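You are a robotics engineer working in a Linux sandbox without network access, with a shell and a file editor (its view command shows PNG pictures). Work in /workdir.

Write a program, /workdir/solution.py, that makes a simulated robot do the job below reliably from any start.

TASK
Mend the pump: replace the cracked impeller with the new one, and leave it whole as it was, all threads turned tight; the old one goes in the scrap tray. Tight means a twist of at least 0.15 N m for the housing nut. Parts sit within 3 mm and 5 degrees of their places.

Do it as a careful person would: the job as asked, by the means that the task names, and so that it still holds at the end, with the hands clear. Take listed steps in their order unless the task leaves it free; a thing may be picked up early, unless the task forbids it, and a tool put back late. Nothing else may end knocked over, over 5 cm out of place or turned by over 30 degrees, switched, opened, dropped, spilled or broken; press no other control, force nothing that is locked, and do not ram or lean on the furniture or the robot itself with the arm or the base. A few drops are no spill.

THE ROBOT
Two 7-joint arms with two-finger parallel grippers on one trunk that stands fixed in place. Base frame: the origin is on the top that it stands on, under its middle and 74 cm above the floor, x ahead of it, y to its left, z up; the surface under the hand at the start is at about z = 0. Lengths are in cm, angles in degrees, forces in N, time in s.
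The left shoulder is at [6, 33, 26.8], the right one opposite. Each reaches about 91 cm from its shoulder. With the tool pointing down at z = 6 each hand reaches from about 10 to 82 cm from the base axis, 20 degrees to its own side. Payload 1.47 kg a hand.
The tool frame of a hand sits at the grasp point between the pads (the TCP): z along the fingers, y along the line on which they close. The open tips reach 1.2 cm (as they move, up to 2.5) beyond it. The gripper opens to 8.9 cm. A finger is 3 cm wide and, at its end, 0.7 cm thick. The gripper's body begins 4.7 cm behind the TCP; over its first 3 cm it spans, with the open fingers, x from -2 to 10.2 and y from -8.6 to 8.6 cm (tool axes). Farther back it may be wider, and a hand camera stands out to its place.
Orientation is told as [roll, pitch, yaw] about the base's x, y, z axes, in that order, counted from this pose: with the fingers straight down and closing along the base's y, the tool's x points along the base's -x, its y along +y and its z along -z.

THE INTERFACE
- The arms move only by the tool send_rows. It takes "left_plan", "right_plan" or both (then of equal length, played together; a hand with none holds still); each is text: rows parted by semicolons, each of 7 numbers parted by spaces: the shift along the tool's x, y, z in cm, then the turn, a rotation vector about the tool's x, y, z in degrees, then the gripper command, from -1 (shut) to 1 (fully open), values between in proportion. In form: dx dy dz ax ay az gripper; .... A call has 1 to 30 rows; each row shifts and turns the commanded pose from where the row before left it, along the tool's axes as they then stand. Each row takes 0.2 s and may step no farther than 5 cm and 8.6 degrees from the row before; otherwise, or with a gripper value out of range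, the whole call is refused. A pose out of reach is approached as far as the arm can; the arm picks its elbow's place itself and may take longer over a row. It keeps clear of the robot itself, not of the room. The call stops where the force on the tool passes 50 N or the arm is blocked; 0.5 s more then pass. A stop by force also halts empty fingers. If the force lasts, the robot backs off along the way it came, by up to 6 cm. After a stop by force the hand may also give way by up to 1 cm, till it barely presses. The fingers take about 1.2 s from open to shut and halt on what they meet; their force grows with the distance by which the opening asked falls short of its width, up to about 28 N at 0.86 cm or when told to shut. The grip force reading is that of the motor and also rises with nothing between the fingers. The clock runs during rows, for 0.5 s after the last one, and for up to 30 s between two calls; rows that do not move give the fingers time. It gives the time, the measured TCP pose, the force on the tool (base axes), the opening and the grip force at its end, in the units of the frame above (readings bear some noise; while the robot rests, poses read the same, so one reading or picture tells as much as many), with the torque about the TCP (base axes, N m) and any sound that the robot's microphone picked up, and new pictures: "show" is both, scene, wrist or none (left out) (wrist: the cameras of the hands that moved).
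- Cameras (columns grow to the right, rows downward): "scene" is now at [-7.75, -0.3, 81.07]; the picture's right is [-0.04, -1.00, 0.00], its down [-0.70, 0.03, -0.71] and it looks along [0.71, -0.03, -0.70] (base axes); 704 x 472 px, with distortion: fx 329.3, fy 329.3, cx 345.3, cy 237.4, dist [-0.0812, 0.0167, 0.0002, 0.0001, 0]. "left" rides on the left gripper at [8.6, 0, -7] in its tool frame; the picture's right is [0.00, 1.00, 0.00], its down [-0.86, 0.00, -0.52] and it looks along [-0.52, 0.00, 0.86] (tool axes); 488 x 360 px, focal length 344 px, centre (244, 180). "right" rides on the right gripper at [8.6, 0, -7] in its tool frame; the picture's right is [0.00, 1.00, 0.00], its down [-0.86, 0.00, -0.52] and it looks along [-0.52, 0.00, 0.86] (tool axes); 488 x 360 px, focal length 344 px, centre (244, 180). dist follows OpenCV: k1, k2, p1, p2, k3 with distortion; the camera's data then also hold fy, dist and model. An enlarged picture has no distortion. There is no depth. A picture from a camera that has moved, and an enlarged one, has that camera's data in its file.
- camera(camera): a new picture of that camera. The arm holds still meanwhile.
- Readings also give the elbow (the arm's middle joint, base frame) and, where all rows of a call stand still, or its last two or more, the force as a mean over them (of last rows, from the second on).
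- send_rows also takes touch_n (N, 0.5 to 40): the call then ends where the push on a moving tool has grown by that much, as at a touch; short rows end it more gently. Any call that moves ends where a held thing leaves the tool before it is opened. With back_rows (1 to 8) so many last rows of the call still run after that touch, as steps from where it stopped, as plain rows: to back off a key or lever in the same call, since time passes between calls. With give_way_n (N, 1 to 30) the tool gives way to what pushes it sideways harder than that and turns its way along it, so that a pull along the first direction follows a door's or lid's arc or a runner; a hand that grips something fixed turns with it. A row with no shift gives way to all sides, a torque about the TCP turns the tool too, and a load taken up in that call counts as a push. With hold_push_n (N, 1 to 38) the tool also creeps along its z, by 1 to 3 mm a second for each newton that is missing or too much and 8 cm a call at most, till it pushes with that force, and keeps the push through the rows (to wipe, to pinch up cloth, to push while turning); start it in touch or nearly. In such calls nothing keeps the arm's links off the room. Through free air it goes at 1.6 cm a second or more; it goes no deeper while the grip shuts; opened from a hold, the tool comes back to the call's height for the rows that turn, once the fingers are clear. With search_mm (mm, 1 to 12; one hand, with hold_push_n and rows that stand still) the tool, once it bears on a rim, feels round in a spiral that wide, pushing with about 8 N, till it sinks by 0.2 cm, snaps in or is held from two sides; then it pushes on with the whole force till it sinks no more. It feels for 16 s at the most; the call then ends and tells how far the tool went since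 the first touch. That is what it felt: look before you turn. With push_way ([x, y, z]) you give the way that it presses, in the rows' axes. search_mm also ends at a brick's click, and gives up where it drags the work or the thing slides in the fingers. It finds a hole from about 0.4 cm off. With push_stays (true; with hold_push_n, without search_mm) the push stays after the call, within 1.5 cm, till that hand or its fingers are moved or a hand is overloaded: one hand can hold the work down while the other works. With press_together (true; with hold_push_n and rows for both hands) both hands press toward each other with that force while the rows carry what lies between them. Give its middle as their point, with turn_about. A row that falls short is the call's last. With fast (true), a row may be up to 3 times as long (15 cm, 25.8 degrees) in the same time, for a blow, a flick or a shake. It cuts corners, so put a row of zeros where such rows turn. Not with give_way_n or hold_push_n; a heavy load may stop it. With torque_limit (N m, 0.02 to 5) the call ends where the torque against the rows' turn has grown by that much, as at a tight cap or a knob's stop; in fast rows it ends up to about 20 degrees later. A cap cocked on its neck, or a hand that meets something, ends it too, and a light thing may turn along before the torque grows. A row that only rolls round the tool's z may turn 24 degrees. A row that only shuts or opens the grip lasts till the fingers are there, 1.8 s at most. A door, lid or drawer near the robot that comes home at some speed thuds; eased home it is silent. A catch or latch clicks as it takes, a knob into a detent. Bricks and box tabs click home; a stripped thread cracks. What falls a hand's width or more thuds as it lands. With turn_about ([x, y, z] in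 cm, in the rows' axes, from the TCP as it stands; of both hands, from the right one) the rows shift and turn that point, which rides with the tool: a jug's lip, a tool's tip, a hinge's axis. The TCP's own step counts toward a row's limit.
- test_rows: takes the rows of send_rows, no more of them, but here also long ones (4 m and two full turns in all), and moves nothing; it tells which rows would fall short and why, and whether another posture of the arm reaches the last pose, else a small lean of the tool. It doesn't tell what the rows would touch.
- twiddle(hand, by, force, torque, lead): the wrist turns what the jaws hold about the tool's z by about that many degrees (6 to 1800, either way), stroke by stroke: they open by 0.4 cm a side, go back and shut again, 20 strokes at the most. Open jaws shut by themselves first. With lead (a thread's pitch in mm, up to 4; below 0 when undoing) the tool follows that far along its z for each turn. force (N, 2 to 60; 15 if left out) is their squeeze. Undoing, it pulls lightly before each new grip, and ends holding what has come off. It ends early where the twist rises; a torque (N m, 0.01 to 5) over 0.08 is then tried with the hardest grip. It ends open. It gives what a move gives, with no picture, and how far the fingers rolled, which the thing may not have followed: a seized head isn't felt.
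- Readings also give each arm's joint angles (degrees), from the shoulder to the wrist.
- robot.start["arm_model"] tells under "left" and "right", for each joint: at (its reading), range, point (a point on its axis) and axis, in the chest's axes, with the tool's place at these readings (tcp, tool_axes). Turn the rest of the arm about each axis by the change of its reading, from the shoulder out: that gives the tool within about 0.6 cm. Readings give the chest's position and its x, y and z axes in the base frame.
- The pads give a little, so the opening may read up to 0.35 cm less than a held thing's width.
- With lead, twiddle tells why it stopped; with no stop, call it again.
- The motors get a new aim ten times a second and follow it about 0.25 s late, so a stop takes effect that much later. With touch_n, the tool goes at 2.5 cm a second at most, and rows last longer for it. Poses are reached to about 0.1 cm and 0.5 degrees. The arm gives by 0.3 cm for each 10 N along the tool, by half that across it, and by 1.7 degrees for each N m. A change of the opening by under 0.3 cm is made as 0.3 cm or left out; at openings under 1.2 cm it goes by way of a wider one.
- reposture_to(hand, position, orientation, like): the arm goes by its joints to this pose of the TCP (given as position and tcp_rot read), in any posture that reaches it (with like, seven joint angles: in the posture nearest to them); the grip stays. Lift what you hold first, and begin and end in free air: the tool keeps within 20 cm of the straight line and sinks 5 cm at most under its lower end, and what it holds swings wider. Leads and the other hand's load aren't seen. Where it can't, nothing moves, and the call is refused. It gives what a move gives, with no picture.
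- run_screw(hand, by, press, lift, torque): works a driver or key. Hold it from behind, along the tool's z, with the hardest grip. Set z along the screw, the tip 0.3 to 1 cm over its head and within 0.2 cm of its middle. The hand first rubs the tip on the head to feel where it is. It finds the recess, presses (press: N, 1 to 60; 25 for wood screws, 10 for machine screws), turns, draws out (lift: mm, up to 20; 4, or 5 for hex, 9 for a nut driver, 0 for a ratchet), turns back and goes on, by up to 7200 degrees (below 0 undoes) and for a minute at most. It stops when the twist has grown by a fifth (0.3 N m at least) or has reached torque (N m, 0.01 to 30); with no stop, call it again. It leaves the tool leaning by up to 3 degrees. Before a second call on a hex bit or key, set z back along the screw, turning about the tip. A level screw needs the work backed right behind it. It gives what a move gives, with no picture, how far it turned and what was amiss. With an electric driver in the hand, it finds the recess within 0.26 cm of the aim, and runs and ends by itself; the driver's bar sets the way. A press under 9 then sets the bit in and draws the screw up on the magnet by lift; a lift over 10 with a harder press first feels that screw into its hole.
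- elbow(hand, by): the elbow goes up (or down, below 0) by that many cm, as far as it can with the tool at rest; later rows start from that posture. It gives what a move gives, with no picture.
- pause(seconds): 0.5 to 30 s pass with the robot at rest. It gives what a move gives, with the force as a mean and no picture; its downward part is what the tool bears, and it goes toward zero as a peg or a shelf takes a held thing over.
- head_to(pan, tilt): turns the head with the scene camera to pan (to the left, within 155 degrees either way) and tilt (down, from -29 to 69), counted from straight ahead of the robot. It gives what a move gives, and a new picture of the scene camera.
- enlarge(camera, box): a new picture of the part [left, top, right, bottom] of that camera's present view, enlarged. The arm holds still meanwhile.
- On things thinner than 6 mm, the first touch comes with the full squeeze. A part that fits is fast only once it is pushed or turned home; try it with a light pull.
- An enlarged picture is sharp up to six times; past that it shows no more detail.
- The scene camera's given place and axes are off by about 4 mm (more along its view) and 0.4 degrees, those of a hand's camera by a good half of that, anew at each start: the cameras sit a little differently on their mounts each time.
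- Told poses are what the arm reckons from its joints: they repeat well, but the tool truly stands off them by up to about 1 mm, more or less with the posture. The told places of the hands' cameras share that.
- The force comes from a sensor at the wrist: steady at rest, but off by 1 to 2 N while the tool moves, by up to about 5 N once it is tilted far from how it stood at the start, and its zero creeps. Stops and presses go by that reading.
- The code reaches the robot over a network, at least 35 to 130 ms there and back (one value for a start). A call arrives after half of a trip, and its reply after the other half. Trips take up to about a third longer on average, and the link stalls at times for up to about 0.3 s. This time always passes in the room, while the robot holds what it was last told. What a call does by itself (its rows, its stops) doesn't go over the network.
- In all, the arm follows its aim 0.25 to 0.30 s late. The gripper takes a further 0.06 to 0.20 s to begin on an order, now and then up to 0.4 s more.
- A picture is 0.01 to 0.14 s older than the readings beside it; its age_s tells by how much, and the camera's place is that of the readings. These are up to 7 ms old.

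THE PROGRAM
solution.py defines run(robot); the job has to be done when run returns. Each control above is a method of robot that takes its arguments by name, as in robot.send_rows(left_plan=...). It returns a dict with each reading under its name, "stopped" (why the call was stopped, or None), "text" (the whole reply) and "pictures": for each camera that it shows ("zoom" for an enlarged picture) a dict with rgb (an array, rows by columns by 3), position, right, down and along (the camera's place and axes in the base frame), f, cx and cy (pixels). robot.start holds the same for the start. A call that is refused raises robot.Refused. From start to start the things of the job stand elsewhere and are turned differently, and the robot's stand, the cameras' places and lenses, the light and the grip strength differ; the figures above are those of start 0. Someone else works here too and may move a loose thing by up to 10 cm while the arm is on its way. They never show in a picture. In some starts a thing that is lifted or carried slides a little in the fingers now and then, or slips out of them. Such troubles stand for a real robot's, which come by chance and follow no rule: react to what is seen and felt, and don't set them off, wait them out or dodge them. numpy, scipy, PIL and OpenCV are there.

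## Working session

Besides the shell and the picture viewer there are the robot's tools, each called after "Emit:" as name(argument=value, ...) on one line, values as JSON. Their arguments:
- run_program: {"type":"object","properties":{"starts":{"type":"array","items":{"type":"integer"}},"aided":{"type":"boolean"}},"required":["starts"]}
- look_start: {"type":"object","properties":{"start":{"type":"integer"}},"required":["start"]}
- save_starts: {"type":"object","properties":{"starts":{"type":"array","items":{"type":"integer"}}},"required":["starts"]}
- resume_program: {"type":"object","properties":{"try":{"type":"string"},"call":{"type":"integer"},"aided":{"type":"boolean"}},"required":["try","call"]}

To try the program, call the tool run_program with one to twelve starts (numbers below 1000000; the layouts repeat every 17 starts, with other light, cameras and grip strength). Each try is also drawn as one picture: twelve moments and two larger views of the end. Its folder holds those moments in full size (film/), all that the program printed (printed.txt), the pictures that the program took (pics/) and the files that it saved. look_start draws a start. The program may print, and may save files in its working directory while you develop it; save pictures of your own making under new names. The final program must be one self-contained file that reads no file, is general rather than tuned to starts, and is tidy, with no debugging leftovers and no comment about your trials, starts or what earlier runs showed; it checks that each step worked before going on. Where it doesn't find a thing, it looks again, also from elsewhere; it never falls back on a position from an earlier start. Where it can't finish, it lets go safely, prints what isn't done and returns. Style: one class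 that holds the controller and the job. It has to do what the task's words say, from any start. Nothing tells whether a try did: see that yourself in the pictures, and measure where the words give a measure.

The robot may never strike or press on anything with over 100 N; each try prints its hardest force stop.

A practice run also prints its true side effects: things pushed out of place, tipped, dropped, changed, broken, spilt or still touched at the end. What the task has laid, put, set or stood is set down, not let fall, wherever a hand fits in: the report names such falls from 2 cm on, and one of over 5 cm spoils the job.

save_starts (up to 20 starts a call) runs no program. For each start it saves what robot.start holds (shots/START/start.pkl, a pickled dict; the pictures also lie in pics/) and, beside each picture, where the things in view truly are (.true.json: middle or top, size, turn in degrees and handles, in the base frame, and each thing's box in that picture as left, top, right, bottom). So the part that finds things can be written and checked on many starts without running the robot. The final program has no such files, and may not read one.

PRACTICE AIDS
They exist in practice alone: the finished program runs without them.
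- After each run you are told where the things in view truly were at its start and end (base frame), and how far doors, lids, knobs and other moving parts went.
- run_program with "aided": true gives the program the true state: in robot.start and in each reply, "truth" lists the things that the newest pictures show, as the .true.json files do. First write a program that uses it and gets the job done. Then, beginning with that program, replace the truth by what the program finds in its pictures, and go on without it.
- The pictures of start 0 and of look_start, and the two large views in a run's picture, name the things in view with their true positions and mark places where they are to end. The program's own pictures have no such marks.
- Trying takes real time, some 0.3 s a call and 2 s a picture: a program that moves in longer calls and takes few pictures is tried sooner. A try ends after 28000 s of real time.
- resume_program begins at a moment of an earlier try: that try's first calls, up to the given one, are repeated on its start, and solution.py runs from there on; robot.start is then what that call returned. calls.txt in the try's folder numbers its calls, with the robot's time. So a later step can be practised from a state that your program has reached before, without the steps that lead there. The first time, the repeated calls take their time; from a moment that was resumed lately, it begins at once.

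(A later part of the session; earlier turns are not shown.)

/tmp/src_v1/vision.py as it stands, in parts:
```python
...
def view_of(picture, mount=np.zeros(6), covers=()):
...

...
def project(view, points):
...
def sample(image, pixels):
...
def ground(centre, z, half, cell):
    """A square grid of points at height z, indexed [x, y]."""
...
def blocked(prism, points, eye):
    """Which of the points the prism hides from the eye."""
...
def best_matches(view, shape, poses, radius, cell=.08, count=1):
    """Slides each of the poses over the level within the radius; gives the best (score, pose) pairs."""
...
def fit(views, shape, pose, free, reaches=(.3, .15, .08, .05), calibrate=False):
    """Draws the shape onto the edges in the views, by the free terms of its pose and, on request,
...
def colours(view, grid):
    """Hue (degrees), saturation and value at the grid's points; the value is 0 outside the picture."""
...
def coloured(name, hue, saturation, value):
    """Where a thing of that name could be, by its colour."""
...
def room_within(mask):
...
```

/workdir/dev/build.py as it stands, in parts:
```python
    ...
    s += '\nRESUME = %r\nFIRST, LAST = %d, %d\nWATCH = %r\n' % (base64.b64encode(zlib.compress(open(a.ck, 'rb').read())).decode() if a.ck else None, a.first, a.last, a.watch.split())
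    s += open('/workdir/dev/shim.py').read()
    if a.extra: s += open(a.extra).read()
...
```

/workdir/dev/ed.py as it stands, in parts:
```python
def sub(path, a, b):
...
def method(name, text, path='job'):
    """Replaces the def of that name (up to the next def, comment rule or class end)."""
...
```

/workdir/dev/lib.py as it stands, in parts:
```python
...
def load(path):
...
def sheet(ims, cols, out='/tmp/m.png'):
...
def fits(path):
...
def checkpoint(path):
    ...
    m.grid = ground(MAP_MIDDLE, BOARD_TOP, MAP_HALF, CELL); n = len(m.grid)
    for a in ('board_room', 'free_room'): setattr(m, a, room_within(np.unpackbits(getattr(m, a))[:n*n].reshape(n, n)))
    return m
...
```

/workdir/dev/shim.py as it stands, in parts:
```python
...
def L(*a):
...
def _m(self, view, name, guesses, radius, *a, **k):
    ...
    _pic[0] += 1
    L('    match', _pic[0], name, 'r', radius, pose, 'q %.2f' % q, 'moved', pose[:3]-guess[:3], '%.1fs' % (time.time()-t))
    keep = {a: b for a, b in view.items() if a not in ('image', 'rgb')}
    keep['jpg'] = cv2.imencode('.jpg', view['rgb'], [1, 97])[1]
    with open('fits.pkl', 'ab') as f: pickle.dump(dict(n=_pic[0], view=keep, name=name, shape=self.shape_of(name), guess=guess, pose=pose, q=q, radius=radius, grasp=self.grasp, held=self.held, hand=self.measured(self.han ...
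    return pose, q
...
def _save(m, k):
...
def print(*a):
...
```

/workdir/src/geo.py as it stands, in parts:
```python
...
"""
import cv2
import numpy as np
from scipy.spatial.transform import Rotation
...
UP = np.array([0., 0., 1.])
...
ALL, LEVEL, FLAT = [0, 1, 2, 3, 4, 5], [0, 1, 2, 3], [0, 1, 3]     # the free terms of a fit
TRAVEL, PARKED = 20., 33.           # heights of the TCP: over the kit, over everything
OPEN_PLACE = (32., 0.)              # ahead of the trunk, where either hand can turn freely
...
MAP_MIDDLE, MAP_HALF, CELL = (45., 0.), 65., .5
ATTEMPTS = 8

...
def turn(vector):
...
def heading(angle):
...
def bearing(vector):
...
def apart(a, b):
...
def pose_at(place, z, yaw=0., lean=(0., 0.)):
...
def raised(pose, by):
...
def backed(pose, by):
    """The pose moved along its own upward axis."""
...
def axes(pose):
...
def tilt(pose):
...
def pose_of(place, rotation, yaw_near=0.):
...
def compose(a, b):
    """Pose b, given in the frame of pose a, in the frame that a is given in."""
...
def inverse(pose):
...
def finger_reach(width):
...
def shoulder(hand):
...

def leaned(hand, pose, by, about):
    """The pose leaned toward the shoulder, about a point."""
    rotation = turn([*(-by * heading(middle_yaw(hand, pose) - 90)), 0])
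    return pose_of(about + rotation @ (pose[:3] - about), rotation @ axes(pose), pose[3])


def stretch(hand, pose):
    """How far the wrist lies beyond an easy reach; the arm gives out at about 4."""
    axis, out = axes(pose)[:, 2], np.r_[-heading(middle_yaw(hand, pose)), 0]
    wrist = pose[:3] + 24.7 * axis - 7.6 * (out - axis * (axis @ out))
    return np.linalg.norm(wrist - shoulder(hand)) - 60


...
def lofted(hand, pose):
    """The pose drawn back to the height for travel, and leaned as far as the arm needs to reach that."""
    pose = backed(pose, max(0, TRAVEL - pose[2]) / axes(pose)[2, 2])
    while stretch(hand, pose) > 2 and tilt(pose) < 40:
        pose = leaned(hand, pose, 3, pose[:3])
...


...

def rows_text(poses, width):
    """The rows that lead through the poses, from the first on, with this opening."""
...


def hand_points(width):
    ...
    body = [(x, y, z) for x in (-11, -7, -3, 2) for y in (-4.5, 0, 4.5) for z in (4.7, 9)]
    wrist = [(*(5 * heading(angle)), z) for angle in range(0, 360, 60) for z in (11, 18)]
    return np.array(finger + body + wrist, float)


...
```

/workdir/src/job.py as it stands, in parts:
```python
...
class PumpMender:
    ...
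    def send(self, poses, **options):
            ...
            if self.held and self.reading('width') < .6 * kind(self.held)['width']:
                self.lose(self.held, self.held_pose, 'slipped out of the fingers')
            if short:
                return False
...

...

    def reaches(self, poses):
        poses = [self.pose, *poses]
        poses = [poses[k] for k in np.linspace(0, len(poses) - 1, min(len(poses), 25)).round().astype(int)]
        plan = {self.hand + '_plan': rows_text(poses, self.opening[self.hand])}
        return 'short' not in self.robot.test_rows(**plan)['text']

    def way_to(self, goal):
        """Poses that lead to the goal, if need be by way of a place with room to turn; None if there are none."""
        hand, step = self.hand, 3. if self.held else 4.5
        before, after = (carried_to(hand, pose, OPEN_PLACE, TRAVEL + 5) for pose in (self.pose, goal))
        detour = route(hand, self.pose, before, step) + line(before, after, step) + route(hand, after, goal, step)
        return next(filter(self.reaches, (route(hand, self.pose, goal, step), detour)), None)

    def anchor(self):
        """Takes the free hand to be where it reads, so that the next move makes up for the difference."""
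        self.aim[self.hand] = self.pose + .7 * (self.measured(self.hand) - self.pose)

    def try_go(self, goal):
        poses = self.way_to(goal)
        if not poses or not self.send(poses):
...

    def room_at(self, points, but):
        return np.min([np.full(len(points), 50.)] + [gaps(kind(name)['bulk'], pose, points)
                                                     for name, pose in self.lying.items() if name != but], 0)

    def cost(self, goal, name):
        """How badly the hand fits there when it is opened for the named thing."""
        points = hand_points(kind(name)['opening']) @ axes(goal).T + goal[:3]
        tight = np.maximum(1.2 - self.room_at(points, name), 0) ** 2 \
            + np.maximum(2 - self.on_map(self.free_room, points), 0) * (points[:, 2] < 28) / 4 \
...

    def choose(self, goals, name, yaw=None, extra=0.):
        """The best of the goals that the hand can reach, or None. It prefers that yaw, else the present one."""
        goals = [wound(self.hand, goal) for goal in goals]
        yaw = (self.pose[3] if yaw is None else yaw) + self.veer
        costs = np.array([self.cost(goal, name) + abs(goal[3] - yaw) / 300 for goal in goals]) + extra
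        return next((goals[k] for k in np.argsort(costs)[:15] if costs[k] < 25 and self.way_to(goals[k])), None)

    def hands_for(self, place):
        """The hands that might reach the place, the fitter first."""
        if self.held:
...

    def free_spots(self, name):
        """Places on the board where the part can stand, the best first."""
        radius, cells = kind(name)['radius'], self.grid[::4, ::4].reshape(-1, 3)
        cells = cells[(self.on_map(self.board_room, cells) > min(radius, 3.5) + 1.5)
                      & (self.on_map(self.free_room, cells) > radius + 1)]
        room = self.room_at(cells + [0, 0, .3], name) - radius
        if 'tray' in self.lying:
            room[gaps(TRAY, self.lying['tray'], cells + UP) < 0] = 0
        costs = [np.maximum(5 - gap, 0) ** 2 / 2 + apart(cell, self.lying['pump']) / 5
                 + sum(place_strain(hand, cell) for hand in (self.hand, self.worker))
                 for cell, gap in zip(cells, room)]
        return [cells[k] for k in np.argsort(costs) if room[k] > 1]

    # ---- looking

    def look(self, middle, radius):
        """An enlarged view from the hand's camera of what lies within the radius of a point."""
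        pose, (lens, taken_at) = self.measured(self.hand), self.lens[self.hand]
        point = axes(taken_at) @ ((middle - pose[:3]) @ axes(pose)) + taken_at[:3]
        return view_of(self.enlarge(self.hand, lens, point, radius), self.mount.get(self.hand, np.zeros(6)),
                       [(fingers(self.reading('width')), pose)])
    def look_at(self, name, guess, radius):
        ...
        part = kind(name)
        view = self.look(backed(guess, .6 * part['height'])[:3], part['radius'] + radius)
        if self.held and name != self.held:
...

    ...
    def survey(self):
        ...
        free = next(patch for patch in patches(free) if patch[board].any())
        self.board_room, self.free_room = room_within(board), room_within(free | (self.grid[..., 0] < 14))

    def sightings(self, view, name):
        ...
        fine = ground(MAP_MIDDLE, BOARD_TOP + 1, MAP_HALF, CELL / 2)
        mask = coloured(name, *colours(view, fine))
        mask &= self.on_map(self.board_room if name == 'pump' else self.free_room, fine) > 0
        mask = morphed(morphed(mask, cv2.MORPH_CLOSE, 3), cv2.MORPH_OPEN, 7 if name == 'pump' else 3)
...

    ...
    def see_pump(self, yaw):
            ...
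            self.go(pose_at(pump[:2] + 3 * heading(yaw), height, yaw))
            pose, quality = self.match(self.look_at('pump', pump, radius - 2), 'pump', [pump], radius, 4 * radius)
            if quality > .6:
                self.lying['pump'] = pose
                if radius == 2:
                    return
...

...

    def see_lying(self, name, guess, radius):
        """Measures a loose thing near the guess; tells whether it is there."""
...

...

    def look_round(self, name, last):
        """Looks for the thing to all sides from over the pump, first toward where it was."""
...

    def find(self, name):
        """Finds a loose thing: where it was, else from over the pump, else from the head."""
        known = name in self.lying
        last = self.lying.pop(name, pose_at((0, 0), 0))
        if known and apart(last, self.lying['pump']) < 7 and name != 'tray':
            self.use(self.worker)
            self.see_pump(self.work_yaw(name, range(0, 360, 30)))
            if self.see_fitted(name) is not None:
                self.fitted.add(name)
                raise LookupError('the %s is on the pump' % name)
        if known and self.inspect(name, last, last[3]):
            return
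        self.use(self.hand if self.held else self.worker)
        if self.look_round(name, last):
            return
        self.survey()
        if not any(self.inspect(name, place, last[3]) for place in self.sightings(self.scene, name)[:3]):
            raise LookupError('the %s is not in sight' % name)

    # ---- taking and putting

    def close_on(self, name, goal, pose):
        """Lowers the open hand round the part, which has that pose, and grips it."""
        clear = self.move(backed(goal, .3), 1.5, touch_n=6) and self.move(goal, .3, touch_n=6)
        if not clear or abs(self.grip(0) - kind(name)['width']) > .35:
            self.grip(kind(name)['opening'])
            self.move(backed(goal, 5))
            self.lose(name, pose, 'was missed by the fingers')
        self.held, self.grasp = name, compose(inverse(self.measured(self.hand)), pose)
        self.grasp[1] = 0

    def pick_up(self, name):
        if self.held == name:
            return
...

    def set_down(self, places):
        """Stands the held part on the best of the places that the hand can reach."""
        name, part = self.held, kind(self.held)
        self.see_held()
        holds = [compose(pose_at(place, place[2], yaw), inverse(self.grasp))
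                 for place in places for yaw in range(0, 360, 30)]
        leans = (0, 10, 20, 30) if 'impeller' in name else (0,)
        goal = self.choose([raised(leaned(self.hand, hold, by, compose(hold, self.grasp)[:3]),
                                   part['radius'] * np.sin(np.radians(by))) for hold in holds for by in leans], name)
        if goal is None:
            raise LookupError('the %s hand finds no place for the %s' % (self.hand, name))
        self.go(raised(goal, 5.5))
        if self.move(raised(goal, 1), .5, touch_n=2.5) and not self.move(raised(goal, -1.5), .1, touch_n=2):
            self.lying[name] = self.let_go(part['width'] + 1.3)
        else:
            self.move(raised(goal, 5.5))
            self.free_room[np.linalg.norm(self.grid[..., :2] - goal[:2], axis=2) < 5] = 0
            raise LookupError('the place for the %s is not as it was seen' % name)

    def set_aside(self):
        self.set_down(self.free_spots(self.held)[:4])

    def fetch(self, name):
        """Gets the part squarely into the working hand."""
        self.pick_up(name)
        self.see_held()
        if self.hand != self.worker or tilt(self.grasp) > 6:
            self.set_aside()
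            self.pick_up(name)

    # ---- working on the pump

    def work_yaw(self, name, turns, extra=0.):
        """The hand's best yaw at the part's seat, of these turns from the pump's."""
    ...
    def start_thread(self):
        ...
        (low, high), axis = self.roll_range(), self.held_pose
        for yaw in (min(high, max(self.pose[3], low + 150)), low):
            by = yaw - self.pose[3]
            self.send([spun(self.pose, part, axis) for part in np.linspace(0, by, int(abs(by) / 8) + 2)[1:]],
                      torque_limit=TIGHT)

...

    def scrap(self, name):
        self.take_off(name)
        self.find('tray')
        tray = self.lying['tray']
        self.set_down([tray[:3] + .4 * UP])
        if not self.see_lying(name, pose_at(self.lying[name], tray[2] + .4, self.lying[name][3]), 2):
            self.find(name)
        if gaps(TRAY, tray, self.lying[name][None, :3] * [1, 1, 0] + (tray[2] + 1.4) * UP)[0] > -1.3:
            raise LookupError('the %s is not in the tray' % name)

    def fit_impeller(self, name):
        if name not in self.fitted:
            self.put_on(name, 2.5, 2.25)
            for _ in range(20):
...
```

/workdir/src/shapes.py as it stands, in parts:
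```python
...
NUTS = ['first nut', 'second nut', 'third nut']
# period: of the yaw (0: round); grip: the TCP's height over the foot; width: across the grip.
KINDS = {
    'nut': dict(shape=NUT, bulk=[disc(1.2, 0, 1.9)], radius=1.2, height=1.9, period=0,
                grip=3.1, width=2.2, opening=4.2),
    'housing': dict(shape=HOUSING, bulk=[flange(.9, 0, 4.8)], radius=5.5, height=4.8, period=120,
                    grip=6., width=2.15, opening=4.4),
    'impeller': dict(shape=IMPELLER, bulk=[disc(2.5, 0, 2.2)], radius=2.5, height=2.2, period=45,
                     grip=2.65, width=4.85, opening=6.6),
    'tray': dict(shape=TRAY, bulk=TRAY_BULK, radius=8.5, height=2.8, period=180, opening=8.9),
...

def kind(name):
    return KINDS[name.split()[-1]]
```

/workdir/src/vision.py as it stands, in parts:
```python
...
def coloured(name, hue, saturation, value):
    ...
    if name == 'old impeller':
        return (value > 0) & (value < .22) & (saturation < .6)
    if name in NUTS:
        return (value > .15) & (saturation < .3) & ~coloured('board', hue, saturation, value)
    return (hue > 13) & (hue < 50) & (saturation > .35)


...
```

View /tmp/m.png

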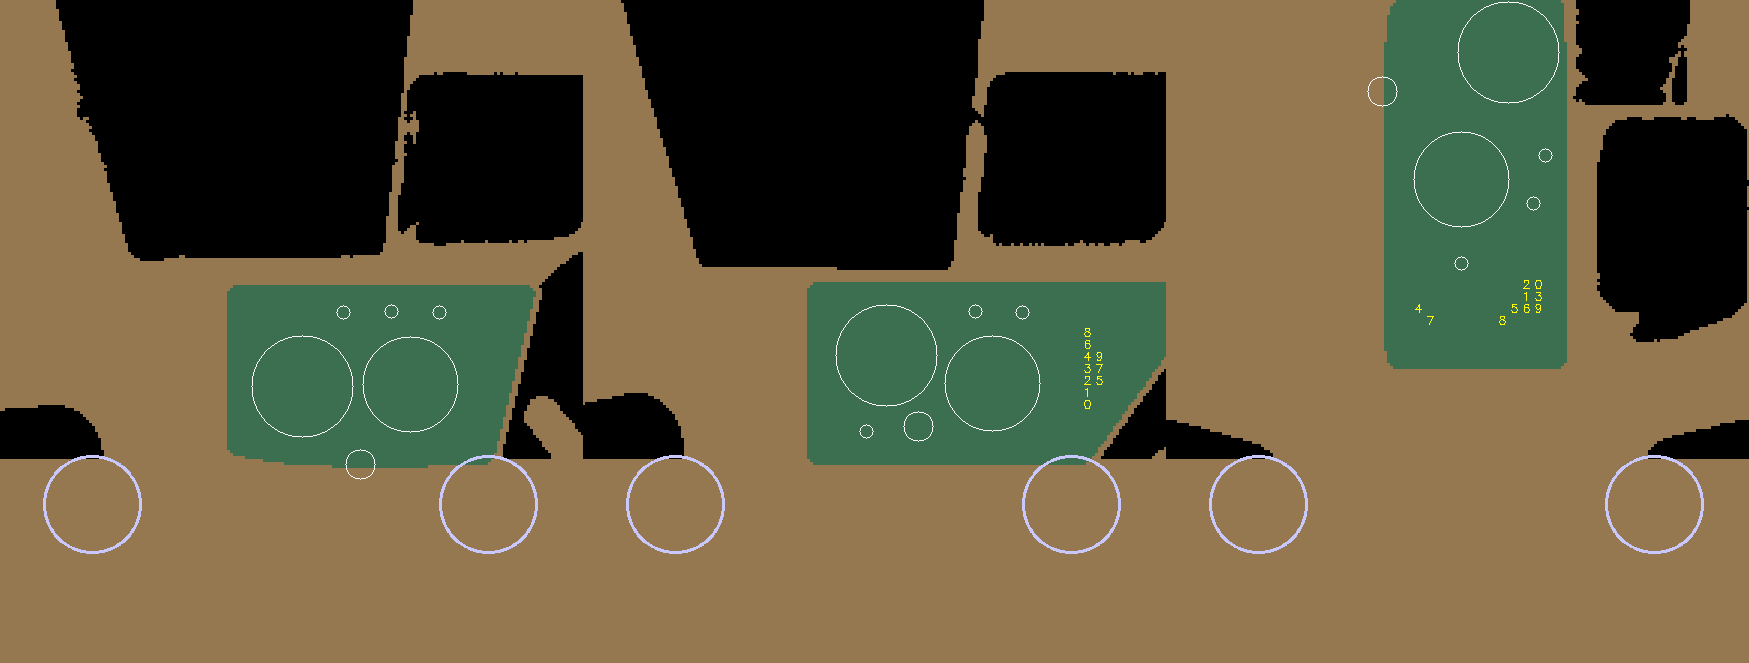

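```bash
cd /workdir && cat > dev/ev.py <<'EOF'
import sys, re, numpy as np
# unusual events: shifts in the fingers, things found elsewhere, weak matches, stops
for d in sys.argv[1:]:
    out = []; prev = ''; step = ''; call = ''
    for l in open(d + '/log.txt'):
        if l.startswith('== step'): step = l.split()[2]
        m = re.match(r'\s+(\d+) send', l)
        if m: call = m[1]
        m = re.match(r'\s+match (\d+) (.*?) r (\S+) \[(.*?)\] q (\S+) moved \[(.*?)\]', l)
        if m:
            mv = np.array(m[6].split(), float); q = float(m[5]); p = np.array(m[4].split(), float)
            if prev.startswith('> see_held') and (np.linalg.norm(mv) > .3 or q < .8): out.append('s%s c%s #%s held %s %s q%.2f lean %s' % (step, call, m[1], m[2], mv, q, p[4:].round()))
            elif int(step) > 0 and not prev.startswith('> see_held') and (np.hypot(*mv[:2]) > .7 or q < .72): out.append('s%s c%s #%s %s r%s %s q%.2f' % (step, call, m[1], m[2], m[3], mv[:2].round(1), q))
        if l.startswith('PRINT') and 'end' not in l[:10]: out.append('s%s c%s %s' % (step, call, l[6:].strip().split(': ')[-1]))
        if ' send ' in l and re.search(r"\['(?!stopped in row \d+ \(\w+ hand\): (TOUCH|the torque))(?!the \w+ tool went)", l): out.append('s%s c%s %s' % (step, call, l[l.rindex("['"):].strip()[:90]))
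        if not l.startswith('    TRUTH'): prev = l
    seen = []; [seen.append(o) for o in out if o not in seen]
    print(d.split('/')[-1], ' | '.join(seen[:14]))
EOF
python3 dev/ev.py runs/026_*
```

```text
026_start101 s3 c202 ['left hand out of reach, approached as far as the arm can: row 9 (row 9: the arm would me | s3 c207 ['left hand out of reach, approached as far as the arm can: row 9 (row 9: the arm would me | s3 c214 ['left hand out of reach, approached as far as the arm can: row 9 (row 9: the arm would me | s3 c221 ['left hand out of reach, approached as far as the arm can: row 9 (row 9: the arm would me
026_start102 s6 c287 #26 pump r3 [-0.1 -0.2] q0.66 | s6 c290 #27 pump r3 [ 0.1 -0.1] q0.67 | s6 c293 #28 pump r3 [0.  0.2] q0.65 | s6 c296 #29 pump r3 [ 0. -0.] q0.68 | s6 c299 #30 pump r3 [-0.   0.1] q0.68 | s6 c302 #31 pump r3 [-0.1 -0.1] q0.71
026_start103 s5 c275 #23 tray r3 [ 0.6 -0.6] q0.72
026_start104 s6 c287 #26 new impeller r3 [1.1 0.6] q0.98
026_start105 s6 c340 #30 held new impeller [-0.02  0.01 -0.43] q0.99 lean [0. 0.] | s7 c423 #37 held housing [-0.2   0.28 -0.2 ] q0.96 lean [-5. -3.] | s9 c658 ['left hand out of reach, approached as far as the arm can: row 1 (row 1: the arm would me | s9 c658 the left hand did not get through. | s9 c669 ['left hand out of reach, approached as far as the arm can: row 1 (row 1: the arm would me | s9 c669 the left hand did not get through. | s9 c676 ['left hand out of reach, approached as far as the arm can: row 1 (row 1: the arm would me | s9 c676 the left hand did not get through. | s9 c687 ['left hand out of reach, approached as far as the arm can: row 1 (row 1: the arm would me | s9 c687 the left hand did not get through. | s9 c692 ['left hand out of reach, approached as far as the arm can: row 1 (row 1: the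 arm would me | s9 c692 the left hand did not get through. | s9 c703 ['left hand out of reach, approached as far as the arm can: row 1 (row 1: the arm would me | s9 c703 the left hand did not get through.
026_start106 s5 c275 #23 tray r3 [ 1.9 -0.6] q0.81 | s6 c289 #26 pump r3 [0.1 0.1] q0.68 | s6 c292 #27 pump r3 [-0.1 -0. ] q0.65 | s6 c295 #28 pump r3 [-0.1  0.2] q0.67 | s6 c301 #30 pump r3 [ 0.1 -0.1] q0.66 | s6 c308 #32 new impeller r3 [ 1.9 -0.1] q0.99 | s6 c338 #37 new impeller r1 [-0.4 -0.9] q0.51 | s6 c338 the new impeller is not where it was seen. | s6 c342 #38 new impeller r3 [-1.8 -2.4] q0.89
026_start107 s6 c291 #26 pump r3 [-0.2  0.2] q0.66 | s6 c297 #28 pump r3 [ 0.1 -0.1] q0.64 | s6 c300 #29 pump r3 [ 0.1 -0.2] q0.67 | s6 c303 #30 pump r3 [-0.1 -0.1] q0.63 | s6 c306 #31 pump r3 [-0.1  0.1] q0.68 | s6 c310 #32 new impeller r3 [0.  1.1] q0.98
026_start108 s4 c282 the left hand finds no place for the housing. | s4 c282 GAVE UP 4
026_start109 
026_start110 
026_start111 s5 c275 #23 tray r3 [ 0.6 -0.4] q0.85
026_start112 s6 c291 #26 new impeller r3 [ 1.5 -0.1] q0.98
```

```bash
cd /workdir && cp -r src /tmp/src_v1 && cat > /tmp/e.py <<'EOF'
exec(open('/workdir/dev/ed.py').read())
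# ---- geometry
method('spun', '''
def swung(pose, vector, about):
    """The pose turned by a rotation vector about a point."""
    rotation = turn(vector)
    return pose_of(about[:3] + rotation @ (pose[:3] - about[:3]), rotation @ axes(pose), pose[3] + vector[2])
''', 'geo')
method('leaned', '''
def leaned(hand, pose, by, about):
    """The pose leaned toward the shoulder, about a point."""
    return swung(pose, [*(-by * heading(middle_yaw(hand, pose) - 90)), 0], about)


def wrist(hand, pose):
    """Where the forearm ends."""
    axis, out = axes(pose)[:, 2], np.r_[-heading(middle_yaw(hand, pose)), 0]
    aside = out - axis * (axis @ out)
    return pose[:3] + 24.7 * axis - 7.6 * aside / np.linalg.norm(aside)
''', 'geo')
method('stretch', '''
def stretch(hand, pose):
    """How far the wrist lies beyond an easy reach; the arm gives out at about 4."""
    return np.linalg.norm(wrist(hand, pose) - shoulder(hand)) - 60
''', 'geo')
sub('geo', """    pose = backed(pose, max(0, TRAVEL - pose[2]) / axes(pose)[2, 2])
""", """    rise = max(0, TRAVEL - pose[2])
    pose = backed(pose, rise / axes(pose)[2, 2]) if tilt(pose) < 45 else raised(pose, rise)
""")
sub('geo', '''def rows_text(''', '''def thinned(poses, count):
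    """No more than that many of the poses: the corners of their path and an even spread."""
    poses = np.array(poses)
    while len(poses) > count:
        steps, skips = (np.linalg.norm((poses[k:] - poses[:-k]) * [1, 1, 1, .3, .3, .3], axis=1) for k in (1, 2))
        poses = np.delete(poses, 1 + np.argmin(steps[1:] + steps[:-1] - .97 * skips), 0)
    return poses


def rows_text(''')
sub('geo', """    wrist = [(*(5 * heading(angle)), z) for angle in range(0, 360, 60) for z in (11, 18)]
    return np.array(finger + body + wrist, float)
""", """    neck = [(*(5 * heading(angle)), z) for angle in range(0, 360, 60) for z in (11, 16, 21)]
    return np.array(finger + body + neck, float)


def lowest(shape, pose):
    \"\"\"The height of the shape's lowest point.\"\"\"
    up = axes(pose)[2]
    return pose[2] + min((outline @ up[:2]).min() + min(bottom * up[2], top * up[2]) for outline, bottom, top in shape)
""")
sub('shapes', '''def kind(name):
    return KINDS[name.split()[-1]]
''', '''# The leans in which a part may come to lie: (tilt, number of directions).
ATTITUDES = (0, 1), (18, 6), (45, 8), (90, 14), (155, 6), (180, 1)


def kind(name):
    return KINDS[name.split()[-1]]


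def middle_of(name, pose):
    return backed(pose, kind(name)['height'] / 2)[:3]
''')
# ---- moving
method('reaches', '''
    def reaches(self, poses):
        plan = {self.hand + '_plan': rows_text(thinned([self.pose, *poses], 31), self.opening[self.hand])}
        return 'short' not in self.robot.test_rows(**plan)['text']
''')
method('way_to', '''
    def way_to(self, goal):
        """Poses that lead to the goal: straight, by a place with room to turn, or after rolling the camera
        out of the way. None if there are none."""
        hand, here, step = self.hand, self.pose, 3. if self.held else 4.5
        before, after = (carried_to(hand, pose, OPEN_PLACE, TRAVEL + 5) for pose in (here, goal))
        ways = [route(hand, here, goal, step),
                route(hand, here, before, step) + line(before, after, step) + route(hand, after, goal, step)]
        if here[2] > 15:
            unrolled = pose_at(here, here[2], middle_yaw(hand, here), here[4:])
            ways.append(line(here, unrolled, step) + route(hand, unrolled, goal, step))
        return next(filter(self.reaches, ways), None)
''')
method('room_at', '''
    def room_at(self, points, but):
        """How far the points are from all known things but one; over the pump, its finer shape counts."""
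        over = points[:, 2].min() > PLATE_TOP
        return np.min([np.full(len(points), 50.)]
                      + [gaps(self.shape_of(name) if over else kind(name)['bulk'], pose, points)
                         for name, pose in self.lying.items() if name != but], 0)
''')
sub('job', """        points = hand_points(kind(name)['opening']) @ axes(goal).T + goal[:3]
""", """        points = np.vstack([hand_points(kind(name)['opening']) @ axes(goal).T + goal[:3],
                            wrist(self.hand, goal) + 7 * np.vstack([np.eye(3), -np.eye(3)])])
""")
method('free_spots', '''
    def free_spots(self, name):
        """A few places where the part can stand: on the board or, second best, on the table beside it."""
        radius, cells = kind(name)['radius'], self.grid[::4, ::4].reshape(-1, 3)
        inset = self.on_map(self.board_room, cells)
        cells = np.c_[cells[:, :2], self.ground_at(cells)][
            (abs(inset) > min(radius, 3.5) + 1.5) & (inset > -10) & (cells[:, 0] > 14 + radius)
            & (self.on_map(self.free_room, cells) > radius + 1)]
        room = self.room_at(cells + [0, 0, .3], name) - radius
        if 'tray' in self.lying:
            room[gaps(TRAY, self.lying['tray'], cells + UP) < 0] = 0
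        costs = [np.maximum(5 - gap, 0) ** 2 / 2 + apart(cell, self.lying['pump']) / 5 + 5 * (cell[2] == 0)
                 + sum(place_strain(hand, cell) for hand in (self.hand, self.worker))
                 for cell, gap in zip(cells, room)]
        spots = []
        for k in np.argsort(costs):
            if room[k] > 1 and all(apart(cells[k], spot) > 5 for spot in spots):
                spots.append(cells[k])
        return spots[:6]
''')
sub('job', """        self.board_room, self.free_room = room_within(board), room_within(free | (self.grid[..., 0] < 14))
""", """        self.board_room = room_within(board) - room_within(~board)
        self.free_room = room_within(free | (self.grid[..., 0] < 14))
""")
sub('job', "spun(self.pose, part, axis)", "swung(self.pose, part * UP, axis)")
# ---- looking
method('match', '''
    def match(self, view, name, guesses, radius, swing=360, free=FLAT, likely=lambda pose: True):
        """The pose of the named thing near one of the guesses, and the share of its edges that confirm it."""
        shape, part = self.shape_of(name), kind(name)
        step, extent = 20 / min(part['radius'], 5), radius + part['radius']
        count = min(swing, part['period'] / 2) // step
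        found = []
        for guess in guesses:
            poses = [guess + [0, 0, 0, yaw, 0, 0] for yaw in np.arange(-count, count + 1) * step]
            cell = .06 if extent < 5 else .1 if extent < 12 else .16
            found += [item for item in best_matches(view, shape, poses, radius, cell)[:3] if likely(item[1])]
        best = guesses[0], 0.
        for _, pose in sorted(found, key=lambda item: -item[0])[:30]:
            pose, quality, _ = fit([view], shape, pose, free)
            if quality > best[1] and likely(pose):
                best = pose, quality
            if best[1] > SURE:
                break
        return best
''')
sub('geo', "ATTEMPTS = 8", "SURE = .93                          # the share of confirmed edges that leaves no doubt\nATTEMPTS = 8")
sub('job', """            pose, quality = self.match(self.look_at('pump', pump, radius - 2), 'pump', [pump], radius, 4 * radius)
""", """            pose, quality = self.match(self.look_at('pump', pump, radius - 2), 'pump', [pump], radius, 4 * radius)
            if .35 < quality <= .6 and apart(pose, pump) < .3:
                return
""")
method('see_lying', '''
    def tumbles(self, name, guess, eye):
        """Poses of a part that lies any way up, on the ground or the pump, where the eye sees the guess."""
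        part, ray = kind(name), middle_of(name, guess) - eye
        for angle, count in ATTITUDES if name in NUTS else ATTITUDES[:4]:
            for lean in angle * heading(np.arange(count) * 360 / count):
                pose = pose_at((0, 0), 0, guess[3], lean)
                rest = middle_of(name, pose)[2] - lowest(part['shape'], pose) + self.ground_at(guess)
                for z in np.arange(rest, 15, 1.8):
                    middle = eye + ray * (z - eye[2]) / ray[2]
                    if z == rest or apart(middle, self.lying['pump']) < 10:
                        yield pose + [*(middle - middle_of(name, pose)), 0, 0, 0]

    def could_be(self, name, view, pose):
        """Whether what the view shows at that pose has the part's colour, and is no other nut."""
        middle = middle_of(name, pose)
        others = [self.seat_pose(other) if other in self.fitted else self.lying.get(other)
                  for other in NUTS if other != name and name in NUTS]
        if any(blocked(NUT[0], ((middle - at[:3]) @ axes(at))[None], (view['eye'] - at[:3]) @ axes(at))[0]
               or np.linalg.norm(middle - middle_of(name, at)) < 1.5 for at in others if at is not None):
            return False
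        return coloured(name, *colours(view, ground(middle, middle[2], .8, .2))).mean() > .3

    def see_lying(self, name, guess, radius):
        """Measures a loose thing near the guess; tells whether it is there."""
        view = self.look_at(name, guess, radius + .5)
        flat = name == 'tray' or 'impeller' not in name and tilt(guess) < 2 and guess[2] < BOARD_TOP + .3

        def likely(pose):
            return name == 'tray' or self.could_be(name, view, pose)

        pose, quality = self.match(view, name, [guess], radius, 360, FLAT if flat else ALL, likely)
        if quality < SURE and name != 'tray':
            other = self.match(view, name, list(self.tumbles(name, guess, view['eye'])), radius, 360, ALL, likely)
            pose, quality = other if other[1] > quality + .03 else (pose, quality)
        if quality > .7:
            self.lying[name] = pose
        return quality > .7
''')
EOF
python3 /tmp/e.py && python3 - <<'EOF'
import re
for f in ('/workdir/dev/shim.py', '/workdir/dev/lib.py'):
    s = open(f).read()
    s = s.replace("setattr(m, a, room_within(np.unpackbits(getattr(m, a))[:n*n].reshape(n, n)))", "k = np.unpackbits(getattr(m, a))[:n*n].reshape(n, n) > 0; setattr(m, a, room_within(k) - room_within(~k) * (a == 'board_room'))")
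    s = s.replace("grasp=self.grasp, held=self.held,", "grasp=self.grasp, held=self.held, lying=dict(self.lying), fitted=set(self.fitted), count=len(guesses),")
    s = s.replace("L('    match', _pic[0], name, 'r', radius, pose,", "L('    match', _pic[0], name, 'r', radius, pose,").replace("'%.1fs' % (time.time()-t))", "'%.1fs' % (time.time()-t), 'n', len(guesses))")
    open(f, 'w').write(s)
EOF
cat > /tmp/t.py <<'EOF'
exec(open('/workdir/dev/lib.py').read())
import collections
stat = collections.defaultdict(list)
for d in sorted(glob.glob('runs/026_*')):
    m = checkpoint(d + '/ck04.pkl')
    for f in fits(d):
        if f['name'] in ('pump', 'tray') or f['q'] < .7: continue
        mid = middle_of(f['name'], f['pose'])
        c = coloured(f['name'], *colours(f['view'], ground(mid, mid[2], .8, .2))).mean()
        if not f['held'] and f['pose'][2] < 3: stat[f['name'].split()[-1] if 'imp' not in f['name'] else f['name']].append((round(c, 2), round(f['q'], 2)))
for k, v in stat.items(): v = np.array(v); print(k, len(v), 'colour', np.sort(v[:, 0])[:8], 'q', np.sort(v[:, 1])[:12], np.median(v[:, 1]))
EOF
python3 /tmp/t.py
```

```text
old impeller 11 colour [0.01 0.01 0.02 0.02 0.02 0.02 0.02 0.28] q [0.94 0.94 0.97 0.97 0.97 0.97 0.98 0.99 0.99 0.99 0.99] 0.97
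new impeller 35 colour [0.17 0.27 0.31 0.31 0.33 0.35 0.36 0.36] q [0.89 0.95 0.96 0.98 0.98 0.98 0.98 0.98 0.98 0.98 0.99 0.99] 1.0
housing 24 colour [1. 1. 1. 1. 1. 1. 1. 1.] q [0.83 0.84 0.87 0.88 0.88 0.89 0.9  0.9  0.91 0.92 0.92 0.92] 0.92
nut 64 colour [0.07 0.09 0.15 0.17 0.21 0.21 0.26 0.36] q [0.86 0.86 0.89 0.89 0.9  0.9  0.91 0.93 0.93 0.93 0.93 0.94] 0.96
```

```bash
cd /workdir && cat > /tmp/t.py <<'EOF'
exec(open('/workdir/dev/lib.py').read())
ims = []
for d in sorted(glob.glob('runs/026_*')):
    F = [f for f in fits(d) if f['name'] not in ('pump', 'tray') and f['q'] > .7 and not f['held'] and f['pose'][2] < 3]
    line = d[-3:]
    for key in ('nut', 'old impeller', 'new impeller', 'housing'):
        G = [f for f in F if f['name'].endswith(key)][:1]
        if not G: ims.append(np.zeros((110, 110, 3), np.uint8)); continue
        f = G[0]; mid = middle_of(f['name'], f['pose']); r = kind(key)['radius']
        h, s, v = colours(f['view'], ground(mid, mid[2], r * .6, r * .1))
        line += ' | %s h%3d s%.2f v%.2f' % (key[:3], np.median(h), np.median(s), np.median(v))
        ims.append(cv2.resize(sample(f['view']['rgb'], project(f['view'], ground(mid, mid[2], r * 1.5, r * .03))), (110, 110)))
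    print(line)
sheet([ims[4 * i + j] for j in range(4) for i in range(12)], 12)
EOF
python3 /tmp/t.py
```

```text
101 | nut h 29 s0.22 v0.76 | old h 23 s0.56 v0.15 | new h216 s0.61 v0.28 | hou h 30 s0.70 v0.50
102 | nut h 30 s0.19 v0.63 | old h 18 s0.39 v0.31 | new h220 s0.50 v0.49 | hou h 30 s0.68 v0.59
103 | nut h 27 s0.19 v0.79 | old h 17 s0.38 v0.32 | new h222 s0.47 v0.35 | hou h 29 s0.68 v0.64
104 | nut h 31 s0.19 v0.43 | old h 22 s0.34 v0.30 | new h218 s0.59 v0.49 | hou h 31 s0.68 v0.46
105 | nut h 31 s0.20 v0.49 | old h 22 s0.37 v0.16 | new h218 s0.58 v0.31 | hou h 29 s0.72 v0.36
106 | nut h 33 s0.12 v0.53 | old h 16 s0.31 v0.30 | new h222 s0.47 v0.42 | hou h 30 s0.68 v0.46
107 | nut h 80 s0.01 v0.99 | old h 21 s0.46 v0.17 | new h219 s0.58 v0.35 | hou h 31 s0.67 v0.65
108
109 | nut h 47 s0.03 v0.70 | old h 18 s0.25 v0.32 | new h217 s0.65 v0.40 | hou h 32 s0.65 v0.48
110 | nut h 27 s0.21 v0.74 | old h 19 s0.38 v0.32 | new h220 s0.50 v0.40 | hou h 29 s0.69 v0.63
111 | nut h 32 s0.19 v0.71 | old h 24 s0.41 v0.31 | new h216 s0.59 v0.47 | hou h 30 s0.71 v0.54
112 | nut h 32 s0.31 v0.43 | old h 26 s0.49 v0.18 | new h216 s0.63 v0.28 | hou h 29 s0.68 v0.54
```

View /tmp/m.png

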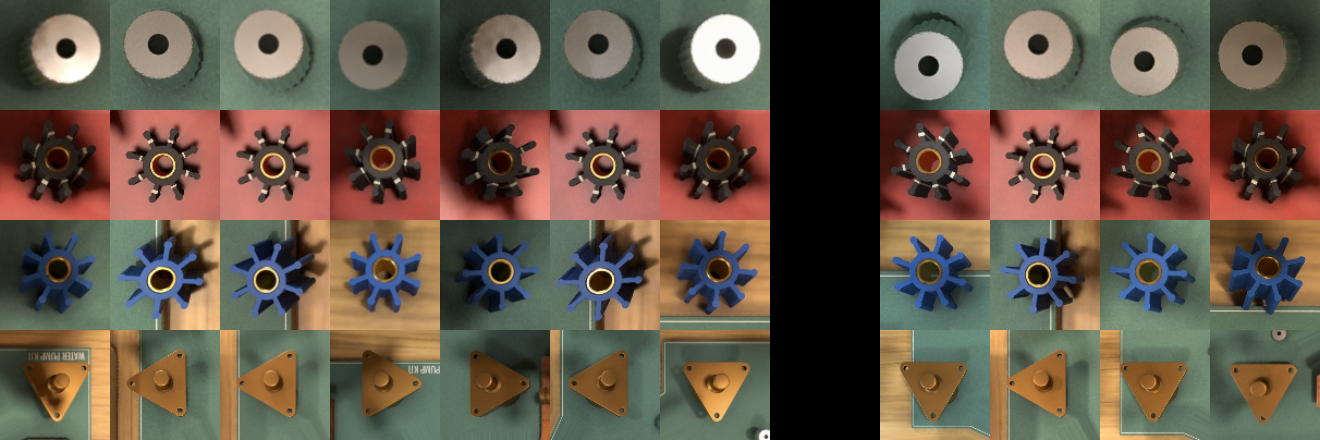

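```bash
cd /workdir && cat > /tmp/e.py <<'EOF'
exec(open('/workdir/dev/ed.py').read())
sub('vision', "return (value > 0) & (value < .22) & (saturation < .6)", "return (value > 0) & (value < .36) & (saturation < .6)")
sub('vision', "return (value > .15) & (saturation < .3) & ~coloured('board', hue, saturation, value)", "return (value > .15) & (saturation < .38)")
sub('shapes', """# period: of the yaw (0: round); grip: the TCP's height over the foot; width: across the grip.""",
 """# period: of the yaw (0: round); grip and waist: the heights of the TCP and of the gripped band over
# the foot; width: across that band; opening: of the fingers as they come.""")
sub('shapes', "grip=3.1, width", "grip=3.1, waist=1.3, width")
sub('shapes', "grip=6., width", "grip=6., waist=4.2, width")
sub('shapes', "grip=2.65, width", "grip=2.65, waist=1.1, width")
sub('geo', "ATTEMPTS = 8", "TOPPLED = 50                        # the tilt from which a part has to be stood up\nATTEMPTS = 8")
sub('job', """                self.lose(self.held, self.held_pose, 'slipped out of the fingers')
""", """                at, pump = self.held_pose, self.lying['pump']
                z = pump[2] + NUT_SEAT if apart(at, pump) < 5.5 else self.ground_at(at)
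                self.lose(self.held, pose_at(at, z, at[3]), 'slipped out of the fingers')
""")
sub('job', """        mask = coloured(name, *colours(view, fine))
""", """        seen = colours(view, fine)
        mask = coloured(name, *seen) & ~coloured('board', *seen)
""")
method('could_be', '''
    def could_be(self, name, view, pose):
        """Whether what the view shows at that pose has the thing's colour, and is not one of the other nuts."""
        middle = middle_of(name, pose)
        for other in NUTS if name in NUTS else ():
            at = self.seat_pose(other) if other in self.fitted else self.lying.get(other)
            if other != name and at is not None and apart(*project(view, [middle, middle_of(other, at)])) \\
                    < 1.3 * view['f'] / np.linalg.norm(middle - view['eye']):
                return False
        half = .6 * kind(name)['radius']
        return coloured(name, *colours(view, ground(middle, middle[2], half, half / 5))).mean() > .25
''')
sub('job', """
        def likely(pose):
            return name == 'tray' or self.could_be(name, view, pose)

""", """        likely = partial(self.could_be, name, view)
""")
sub('geo', "import cv2\n", "from functools import partial\n\nimport cv2\n")
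sub('job', "if quality < SURE and name != 'tray':", "if name != 'tray' and quality < (SURE if name in NUTS else .82):")
method('inspect', '''
    def inspect(self, name, guess, radius):
        """Takes a hand's camera over the guess to look for the thing within the radius of it."""
        for hand in self.hands_for(guess):
            self.use(hand)
            goal = self.choose([leaned(hand, pose_at(guess, guess[2] + 12 + radius, yaw), by, guess[:3])
                                for yaw in range(0, 360, 30) for by in (-15, 0, 15, 30)], name)
            if goal is not None:
                if not self.held:
                    self.opening[hand] = 8.9
                self.go(goal)
                return self.see_lying(name, guess, radius)
        return False
''')
method('look_round', '''
    def guesses(self, view, name):
        """Upright poses on the ground where the view may show the thing."""
        poses = [pose_at(place, self.ground_at(place)) for place in self.sightings(view, name)]
        return [pose for pose in poses if self.could_be(name, view, pose)][:5]

    def look_round(self, name, last):
        """Looks for the thing to all sides from over the pump, first toward where it was."""
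        pump = self.lying['pump']
        for yaw in bearing(last[:2] - pump[:2]) + self.veer + np.array([0, 60, -60, 120, -120, 180]):
            if self.try_go(wound(self.hand, pose_at(pump, 28, yaw))):
                view = view_of(self.call('camera', camera=self.hand)['pictures'][self.hand], self.mount[self.hand])
                if any(self.see_lying(name, guess, 2 + kind(name)['radius'] / 2) for guess in self.guesses(view, name)):
                    return True
        return False
''')
method('find', '''
    def find(self, name):
        """Finds a loose thing: where it was, else from over the pump, else farther about, else from the head."""
        last = self.lying.get(name, self.lying['pump'])
        if name in self.lying and name != 'tray' and apart(last, self.seat_pose(name)) < 4:
            self.use(self.worker)
            self.see_pump(self.work_yaw(name, range(0, 360, 30)))
            if self.see_fitted(name) is not None:
                del self.lying[name]
                self.fitted.add(name)
                raise LookupError('the %s is on its seat' % name)
        if name in self.lying and self.inspect(name, last, 3):
            return
        self.use(self.hand if self.held else self.worker)
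        if self.look_round(name, last) or self.inspect(name, last, 11):
            return
        self.survey()
        if not any(self.inspect(name, guess, 3) for guess in self.guesses(self.scene, name)):
            raise LookupError('the %s is not in sight' % name)
''')
method('close_on', '''
    def close_on(self, name, goal, pose):
        """Lowers the open hand round the part, which has that pose, and grips it."""
        if not (self.move(backed(goal, .3), 1.5, touch_n=6) and self.move(goal, .3, touch_n=6)):
            self.move(backed(self.pose, .15))
        if np.linalg.norm((self.pose - goal)[:3]) > .65 or abs(self.grip(0) - kind(name)['width']) > .4:
            self.grip(kind(name)['opening'])
            self.move(backed(goal, 5))
            self.lose(name, pose, 'was missed by the fingers')
        self.held, self.grasp = name, compose(inverse(self.measured(self.hand)), pose)
        self.grasp[1] = 0
''')
method('pick_up', '''
    def holds(self, name, pose):
        """Poses of the hand round the lying part, each with what speaks against it."""
        hand, part = self.hand, kind(name)
        waist = backed(pose, part['waist'])[:3]
        if tilt(pose) < TOPPLED:
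            for yaw in range(0, 360, 45 if 'impeller' in name else 20):
                hold = pose_at((0, 0), part['grip'], yaw)
                at_seat = strain(hand, wound(hand, compose(self.seat_pose(name), hold)))
                for by in (-30, -20, -10, 0, 10, 20, 30):
                    yield leaned(hand, compose(pose, hold), by, waist), \\
                        abs(by) / 10 + at_seat * (name == 'housing' and hand == self.worker)
            return
        # Leaned far enough toward the part's top, the hand can give it a quarter turn as it sets it down.
        for top in [bearing(axes(pose)[:, 2])] if tilt(pose) < 180 - TOPPLED else range(0, 360, 30):
            for back, by, against in ((0, 60, 0), (180, 30, 0), (0, 30, 12), (0, 0, 15), (180, 0, 15)):
                hold = pose_at(waist, waist[2] + finger_reach(part['width']) - .35 * part['width'], top + back)
                yield swung(hold, [*(by * heading(top + 90)), 0], waist), against

    def pick_up(self, name):
        if self.held == name:
            return
        self.find(name)
        part, pose = kind(name), self.lying[name]
        floor = lowest(part['shape'], pose) + .1
        for hand in self.hands_for(pose):
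            self.use(hand)
            holds, against = zip(*self.holds(name, pose))
            goal = self.choose([raised(hold, max(0, floor - lowest(fingers(part['width']), hold))) for hold in holds],
                               name, extra=against)
            if goal is not None:
                break
        else:
            raise LookupError('no hand finds a way to the %s' % name)
        self.opening[hand] = part['opening']
        self.go(backed(goal, 5.5))
        shift = self.see_lying(name, pose, 1) and middle_of(name, self.lying[name]) - middle_of(name, pose)
        if shift is False or np.linalg.norm(shift) > 1.2 or axes(pose)[:, 2] @ axes(self.lying[name])[:, 2] < .95:
            raise LookupError('the %s is not where it was seen' % name)
        goal[:3] += shift
        self.go(backed(goal, 4))
        self.close_on(name, goal, self.lying[name])
        del self.lying[name]
        self.move(raised(self.pose, 3), 1)
''')
method('set_down', '''
    def set_down(self, places):
        """Sets the held part on the best of the places that the hand can reach, as upright as it can."""
        name, part = self.held, kind(self.held)
        self.see_held()
        goals, against = [], []
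        for (rank, place), yaw in product(enumerate(places), range(0, 360, 30)):
            hold = compose(pose_at(place, place[2], yaw), inverse(self.grasp))
            ways = [(leaned(self.hand, hold, by, place), by / 10) for by in range(0, 31 if 'impeller' in name else 1, 10)]
            if tilt(self.grasp) > TOPPLED:
                ways += [(swung(hold, by * axes(hold)[:, 1], place), abs(by) / 7) for by in (-90, 90, 180)]
            for goal, extra in ways:
                goals.append(raised(goal, place[2] - lowest(part['shape'], compose(goal, self.grasp))))
                against.append(extra + rank / 2)
        goal = self.choose(goals, name, extra=against)
        if goal is None:
            raise LookupError('the %s hand finds no place for the %s' % (self.hand, name))
        self.go(raised(goal, 5.5))
        if self.move(raised(goal, 1), .5, touch_n=2.5) and not self.move(raised(goal, -1.5), .1, touch_n=2):
            self.lying[name] = self.let_go(part['width'] + 1.3)
        else:
            self.move(raised(goal, 5.5))
            self.free_room[np.linalg.norm(self.grid[..., :2] - goal[:2], axis=2) < 5] = 0
            raise LookupError('the place for the %s is not as it was seen' % name)
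''')
sub('geo', "from functools import partial\n", "from functools import partial\nfrom itertools import product\n")
sub('job', "self.set_down(self.free_spots(self.held)[:4])", "self.set_down(self.free_spots(self.held))")
method('choose', '''
    def choose(self, goals, name, yaw=None, extra=0.):
        """The best of the goals that the hand can reach, or None. It prefers that yaw, else the present one."""
        goals = [wound(self.hand, goal) for goal in goals]
        yaw = (self.pose[3] if yaw is None else yaw) + self.veer
        costs = np.array([self.cost(goal, name) + abs(goal[3] - yaw) / 300 for goal in goals])
        ranked = [goals[k] for k in np.argsort(costs + extra) if costs[k] < 25]
        return next((goal for goal in ranked[:10] + ranked[10:100:6] if self.way_to(goal)), None)
''')
method('fetch', '''
    def fetch(self, name):
        """Gets the part squarely into the working hand, if need be by setting it down and taking it anew."""
        for limit in (6, 6, 15, 15, 15):
            self.pick_up(name)
            self.see_held()
            if self.hand == self.worker and tilt(self.grasp) < limit:
                return
            self.set_aside()
        raise LookupError('the %s does not come squarely into the hand' % name)
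''')
method('scrap', '''
    def scrap(self, name):
        self.take_off(name)
        self.find('tray')
        self.set_down([self.lying['tray'][:3] + .4 * UP])
        self.find('tray')
        if not self.see_lying(name, self.lying[name], 2):
            self.find(name)
        tray, part = self.lying['tray'], self.lying[name]
        if gaps(TRAY, tray, pose_at(middle_of(name, part), tray[2] + 1.4)[None, :3])[0] > -1.3 \\
                or lowest(IMPELLER, part) > tray[2] + 1.4:
            raise LookupError('the %s is not in the tray' % name)
''')
sub('job', "view = self.look(backed(guess, .6 * part['height'])[:3], part['radius'] + radius)", "view = self.look(middle_of(name, guess), part['radius'] + radius)")
sub('job', """        for yaw in (min(high, max(self.pose[3], low + 150)), low):
            by = yaw - self.pose[3]
            self.send([swung(self.pose, part * UP, axis) for part in np.linspace(0, by, int(abs(by) / 8) + 2)[1:]],
""", """        for yaw in (min(high, max(self.pose[3], low + 150)), low):
            by = yaw - self.pose[3]
            self.send([swung(self.pose, part * UP, axis) for part in np.linspace(0, by, int(abs(by) / 8) + 2)[1:]],
""")
EOF
python3 /tmp/e.py && cat > dev/drop.py <<'EOF'
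# practice only: opens the fingers while carrying, to try the recovery
_send = PumpMender.send
_rng = [None]; _lift = dict(name=None, path=0, at=0, count={})
def _s(self, poses, **options):
    if _rng[0] is None: _rng[0] = np.random.default_rng(int(self.lens['left'][0]['f'] * 1000) + SALT)
    d = _lift
    if not self.held or self.held in self.fitted: d['name'] = None
    elif not options and self.held in DROPS and tilt(self.grasp) < 15:
        if d['name'] != self.held:
            n = d['count'][self.held] = d['count'].get(self.held, 0) + 1
            d.update(name=self.held, path=0, at=_rng[0].uniform(*RANGE) if n in DROPS[self.held] else 1e9)
        last = self.pose
        for k, p in enumerate(poses):
            step = np.linalg.norm((p - last)[:3])
            if d['path'] + step > d['at']:
                cut = last + (p - last) * (d['at'] - d['path']) / step; d['at'] = 1e9
                _send(self, list(poses[:k]) + [cut])
                L('DROP', self.held, self.held_pose); name, self.held = self.held, None
                self.grip(kind(name)['width'] + 1.2); self.grip(0); self.held = name
                self.call('enlarge', camera='scene', box=[0, 0, 704, 472])
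                return _send(self, [self.pose])
            d['path'] += step; last = p
    return _send(self, poses, **options)
PumpMender.send = _s
EOF
(echo "SALT, RANGE, DROPS = 0, (1, 14), {'first nut': [1, 2]}"; cat dev/drop.py; cat <<'EOF'
def DRIVE(m):
    steps = m.steps()
    for k in (0, 1):
        L('== step', k, steps[k][0], 'call', _n[0]); _save(m, k)
        if not m.attempt(*steps[k]): print('GAVE UP', k); return
    L('== step', 2, 'fetch', 'call', _n[0]); _save(m, 2)
    print('fetched', m.attempt('fetch', m.fetch, 'first nut'))
EOF
) > /tmp/x.py && python3 dev/build.py --extra /tmp/x.py && grep -n "f\b" start0/pics/000_left.json | head -3; python3 -c "
import json,glob
print([json.load(open(f))['f'] for f in sorted(glob.glob('shots/*/pics/000_left.json'))][:8])"
```

```text
1:{"position": [28.84, 11.5, 43.17], "right": [-0.0009, 1.0, 0.0003], "down": [0.856, 0.0006, 0.5169], "along": [0.5169, 0.0008, -0.856], "f": 344.3, "cx": 244.0, "cy": 180.0, "age_s": 0.126}
[344.3, 344.3, 344.3, 344.3, 344.3, 344.3, 344.3, 344.3]
```

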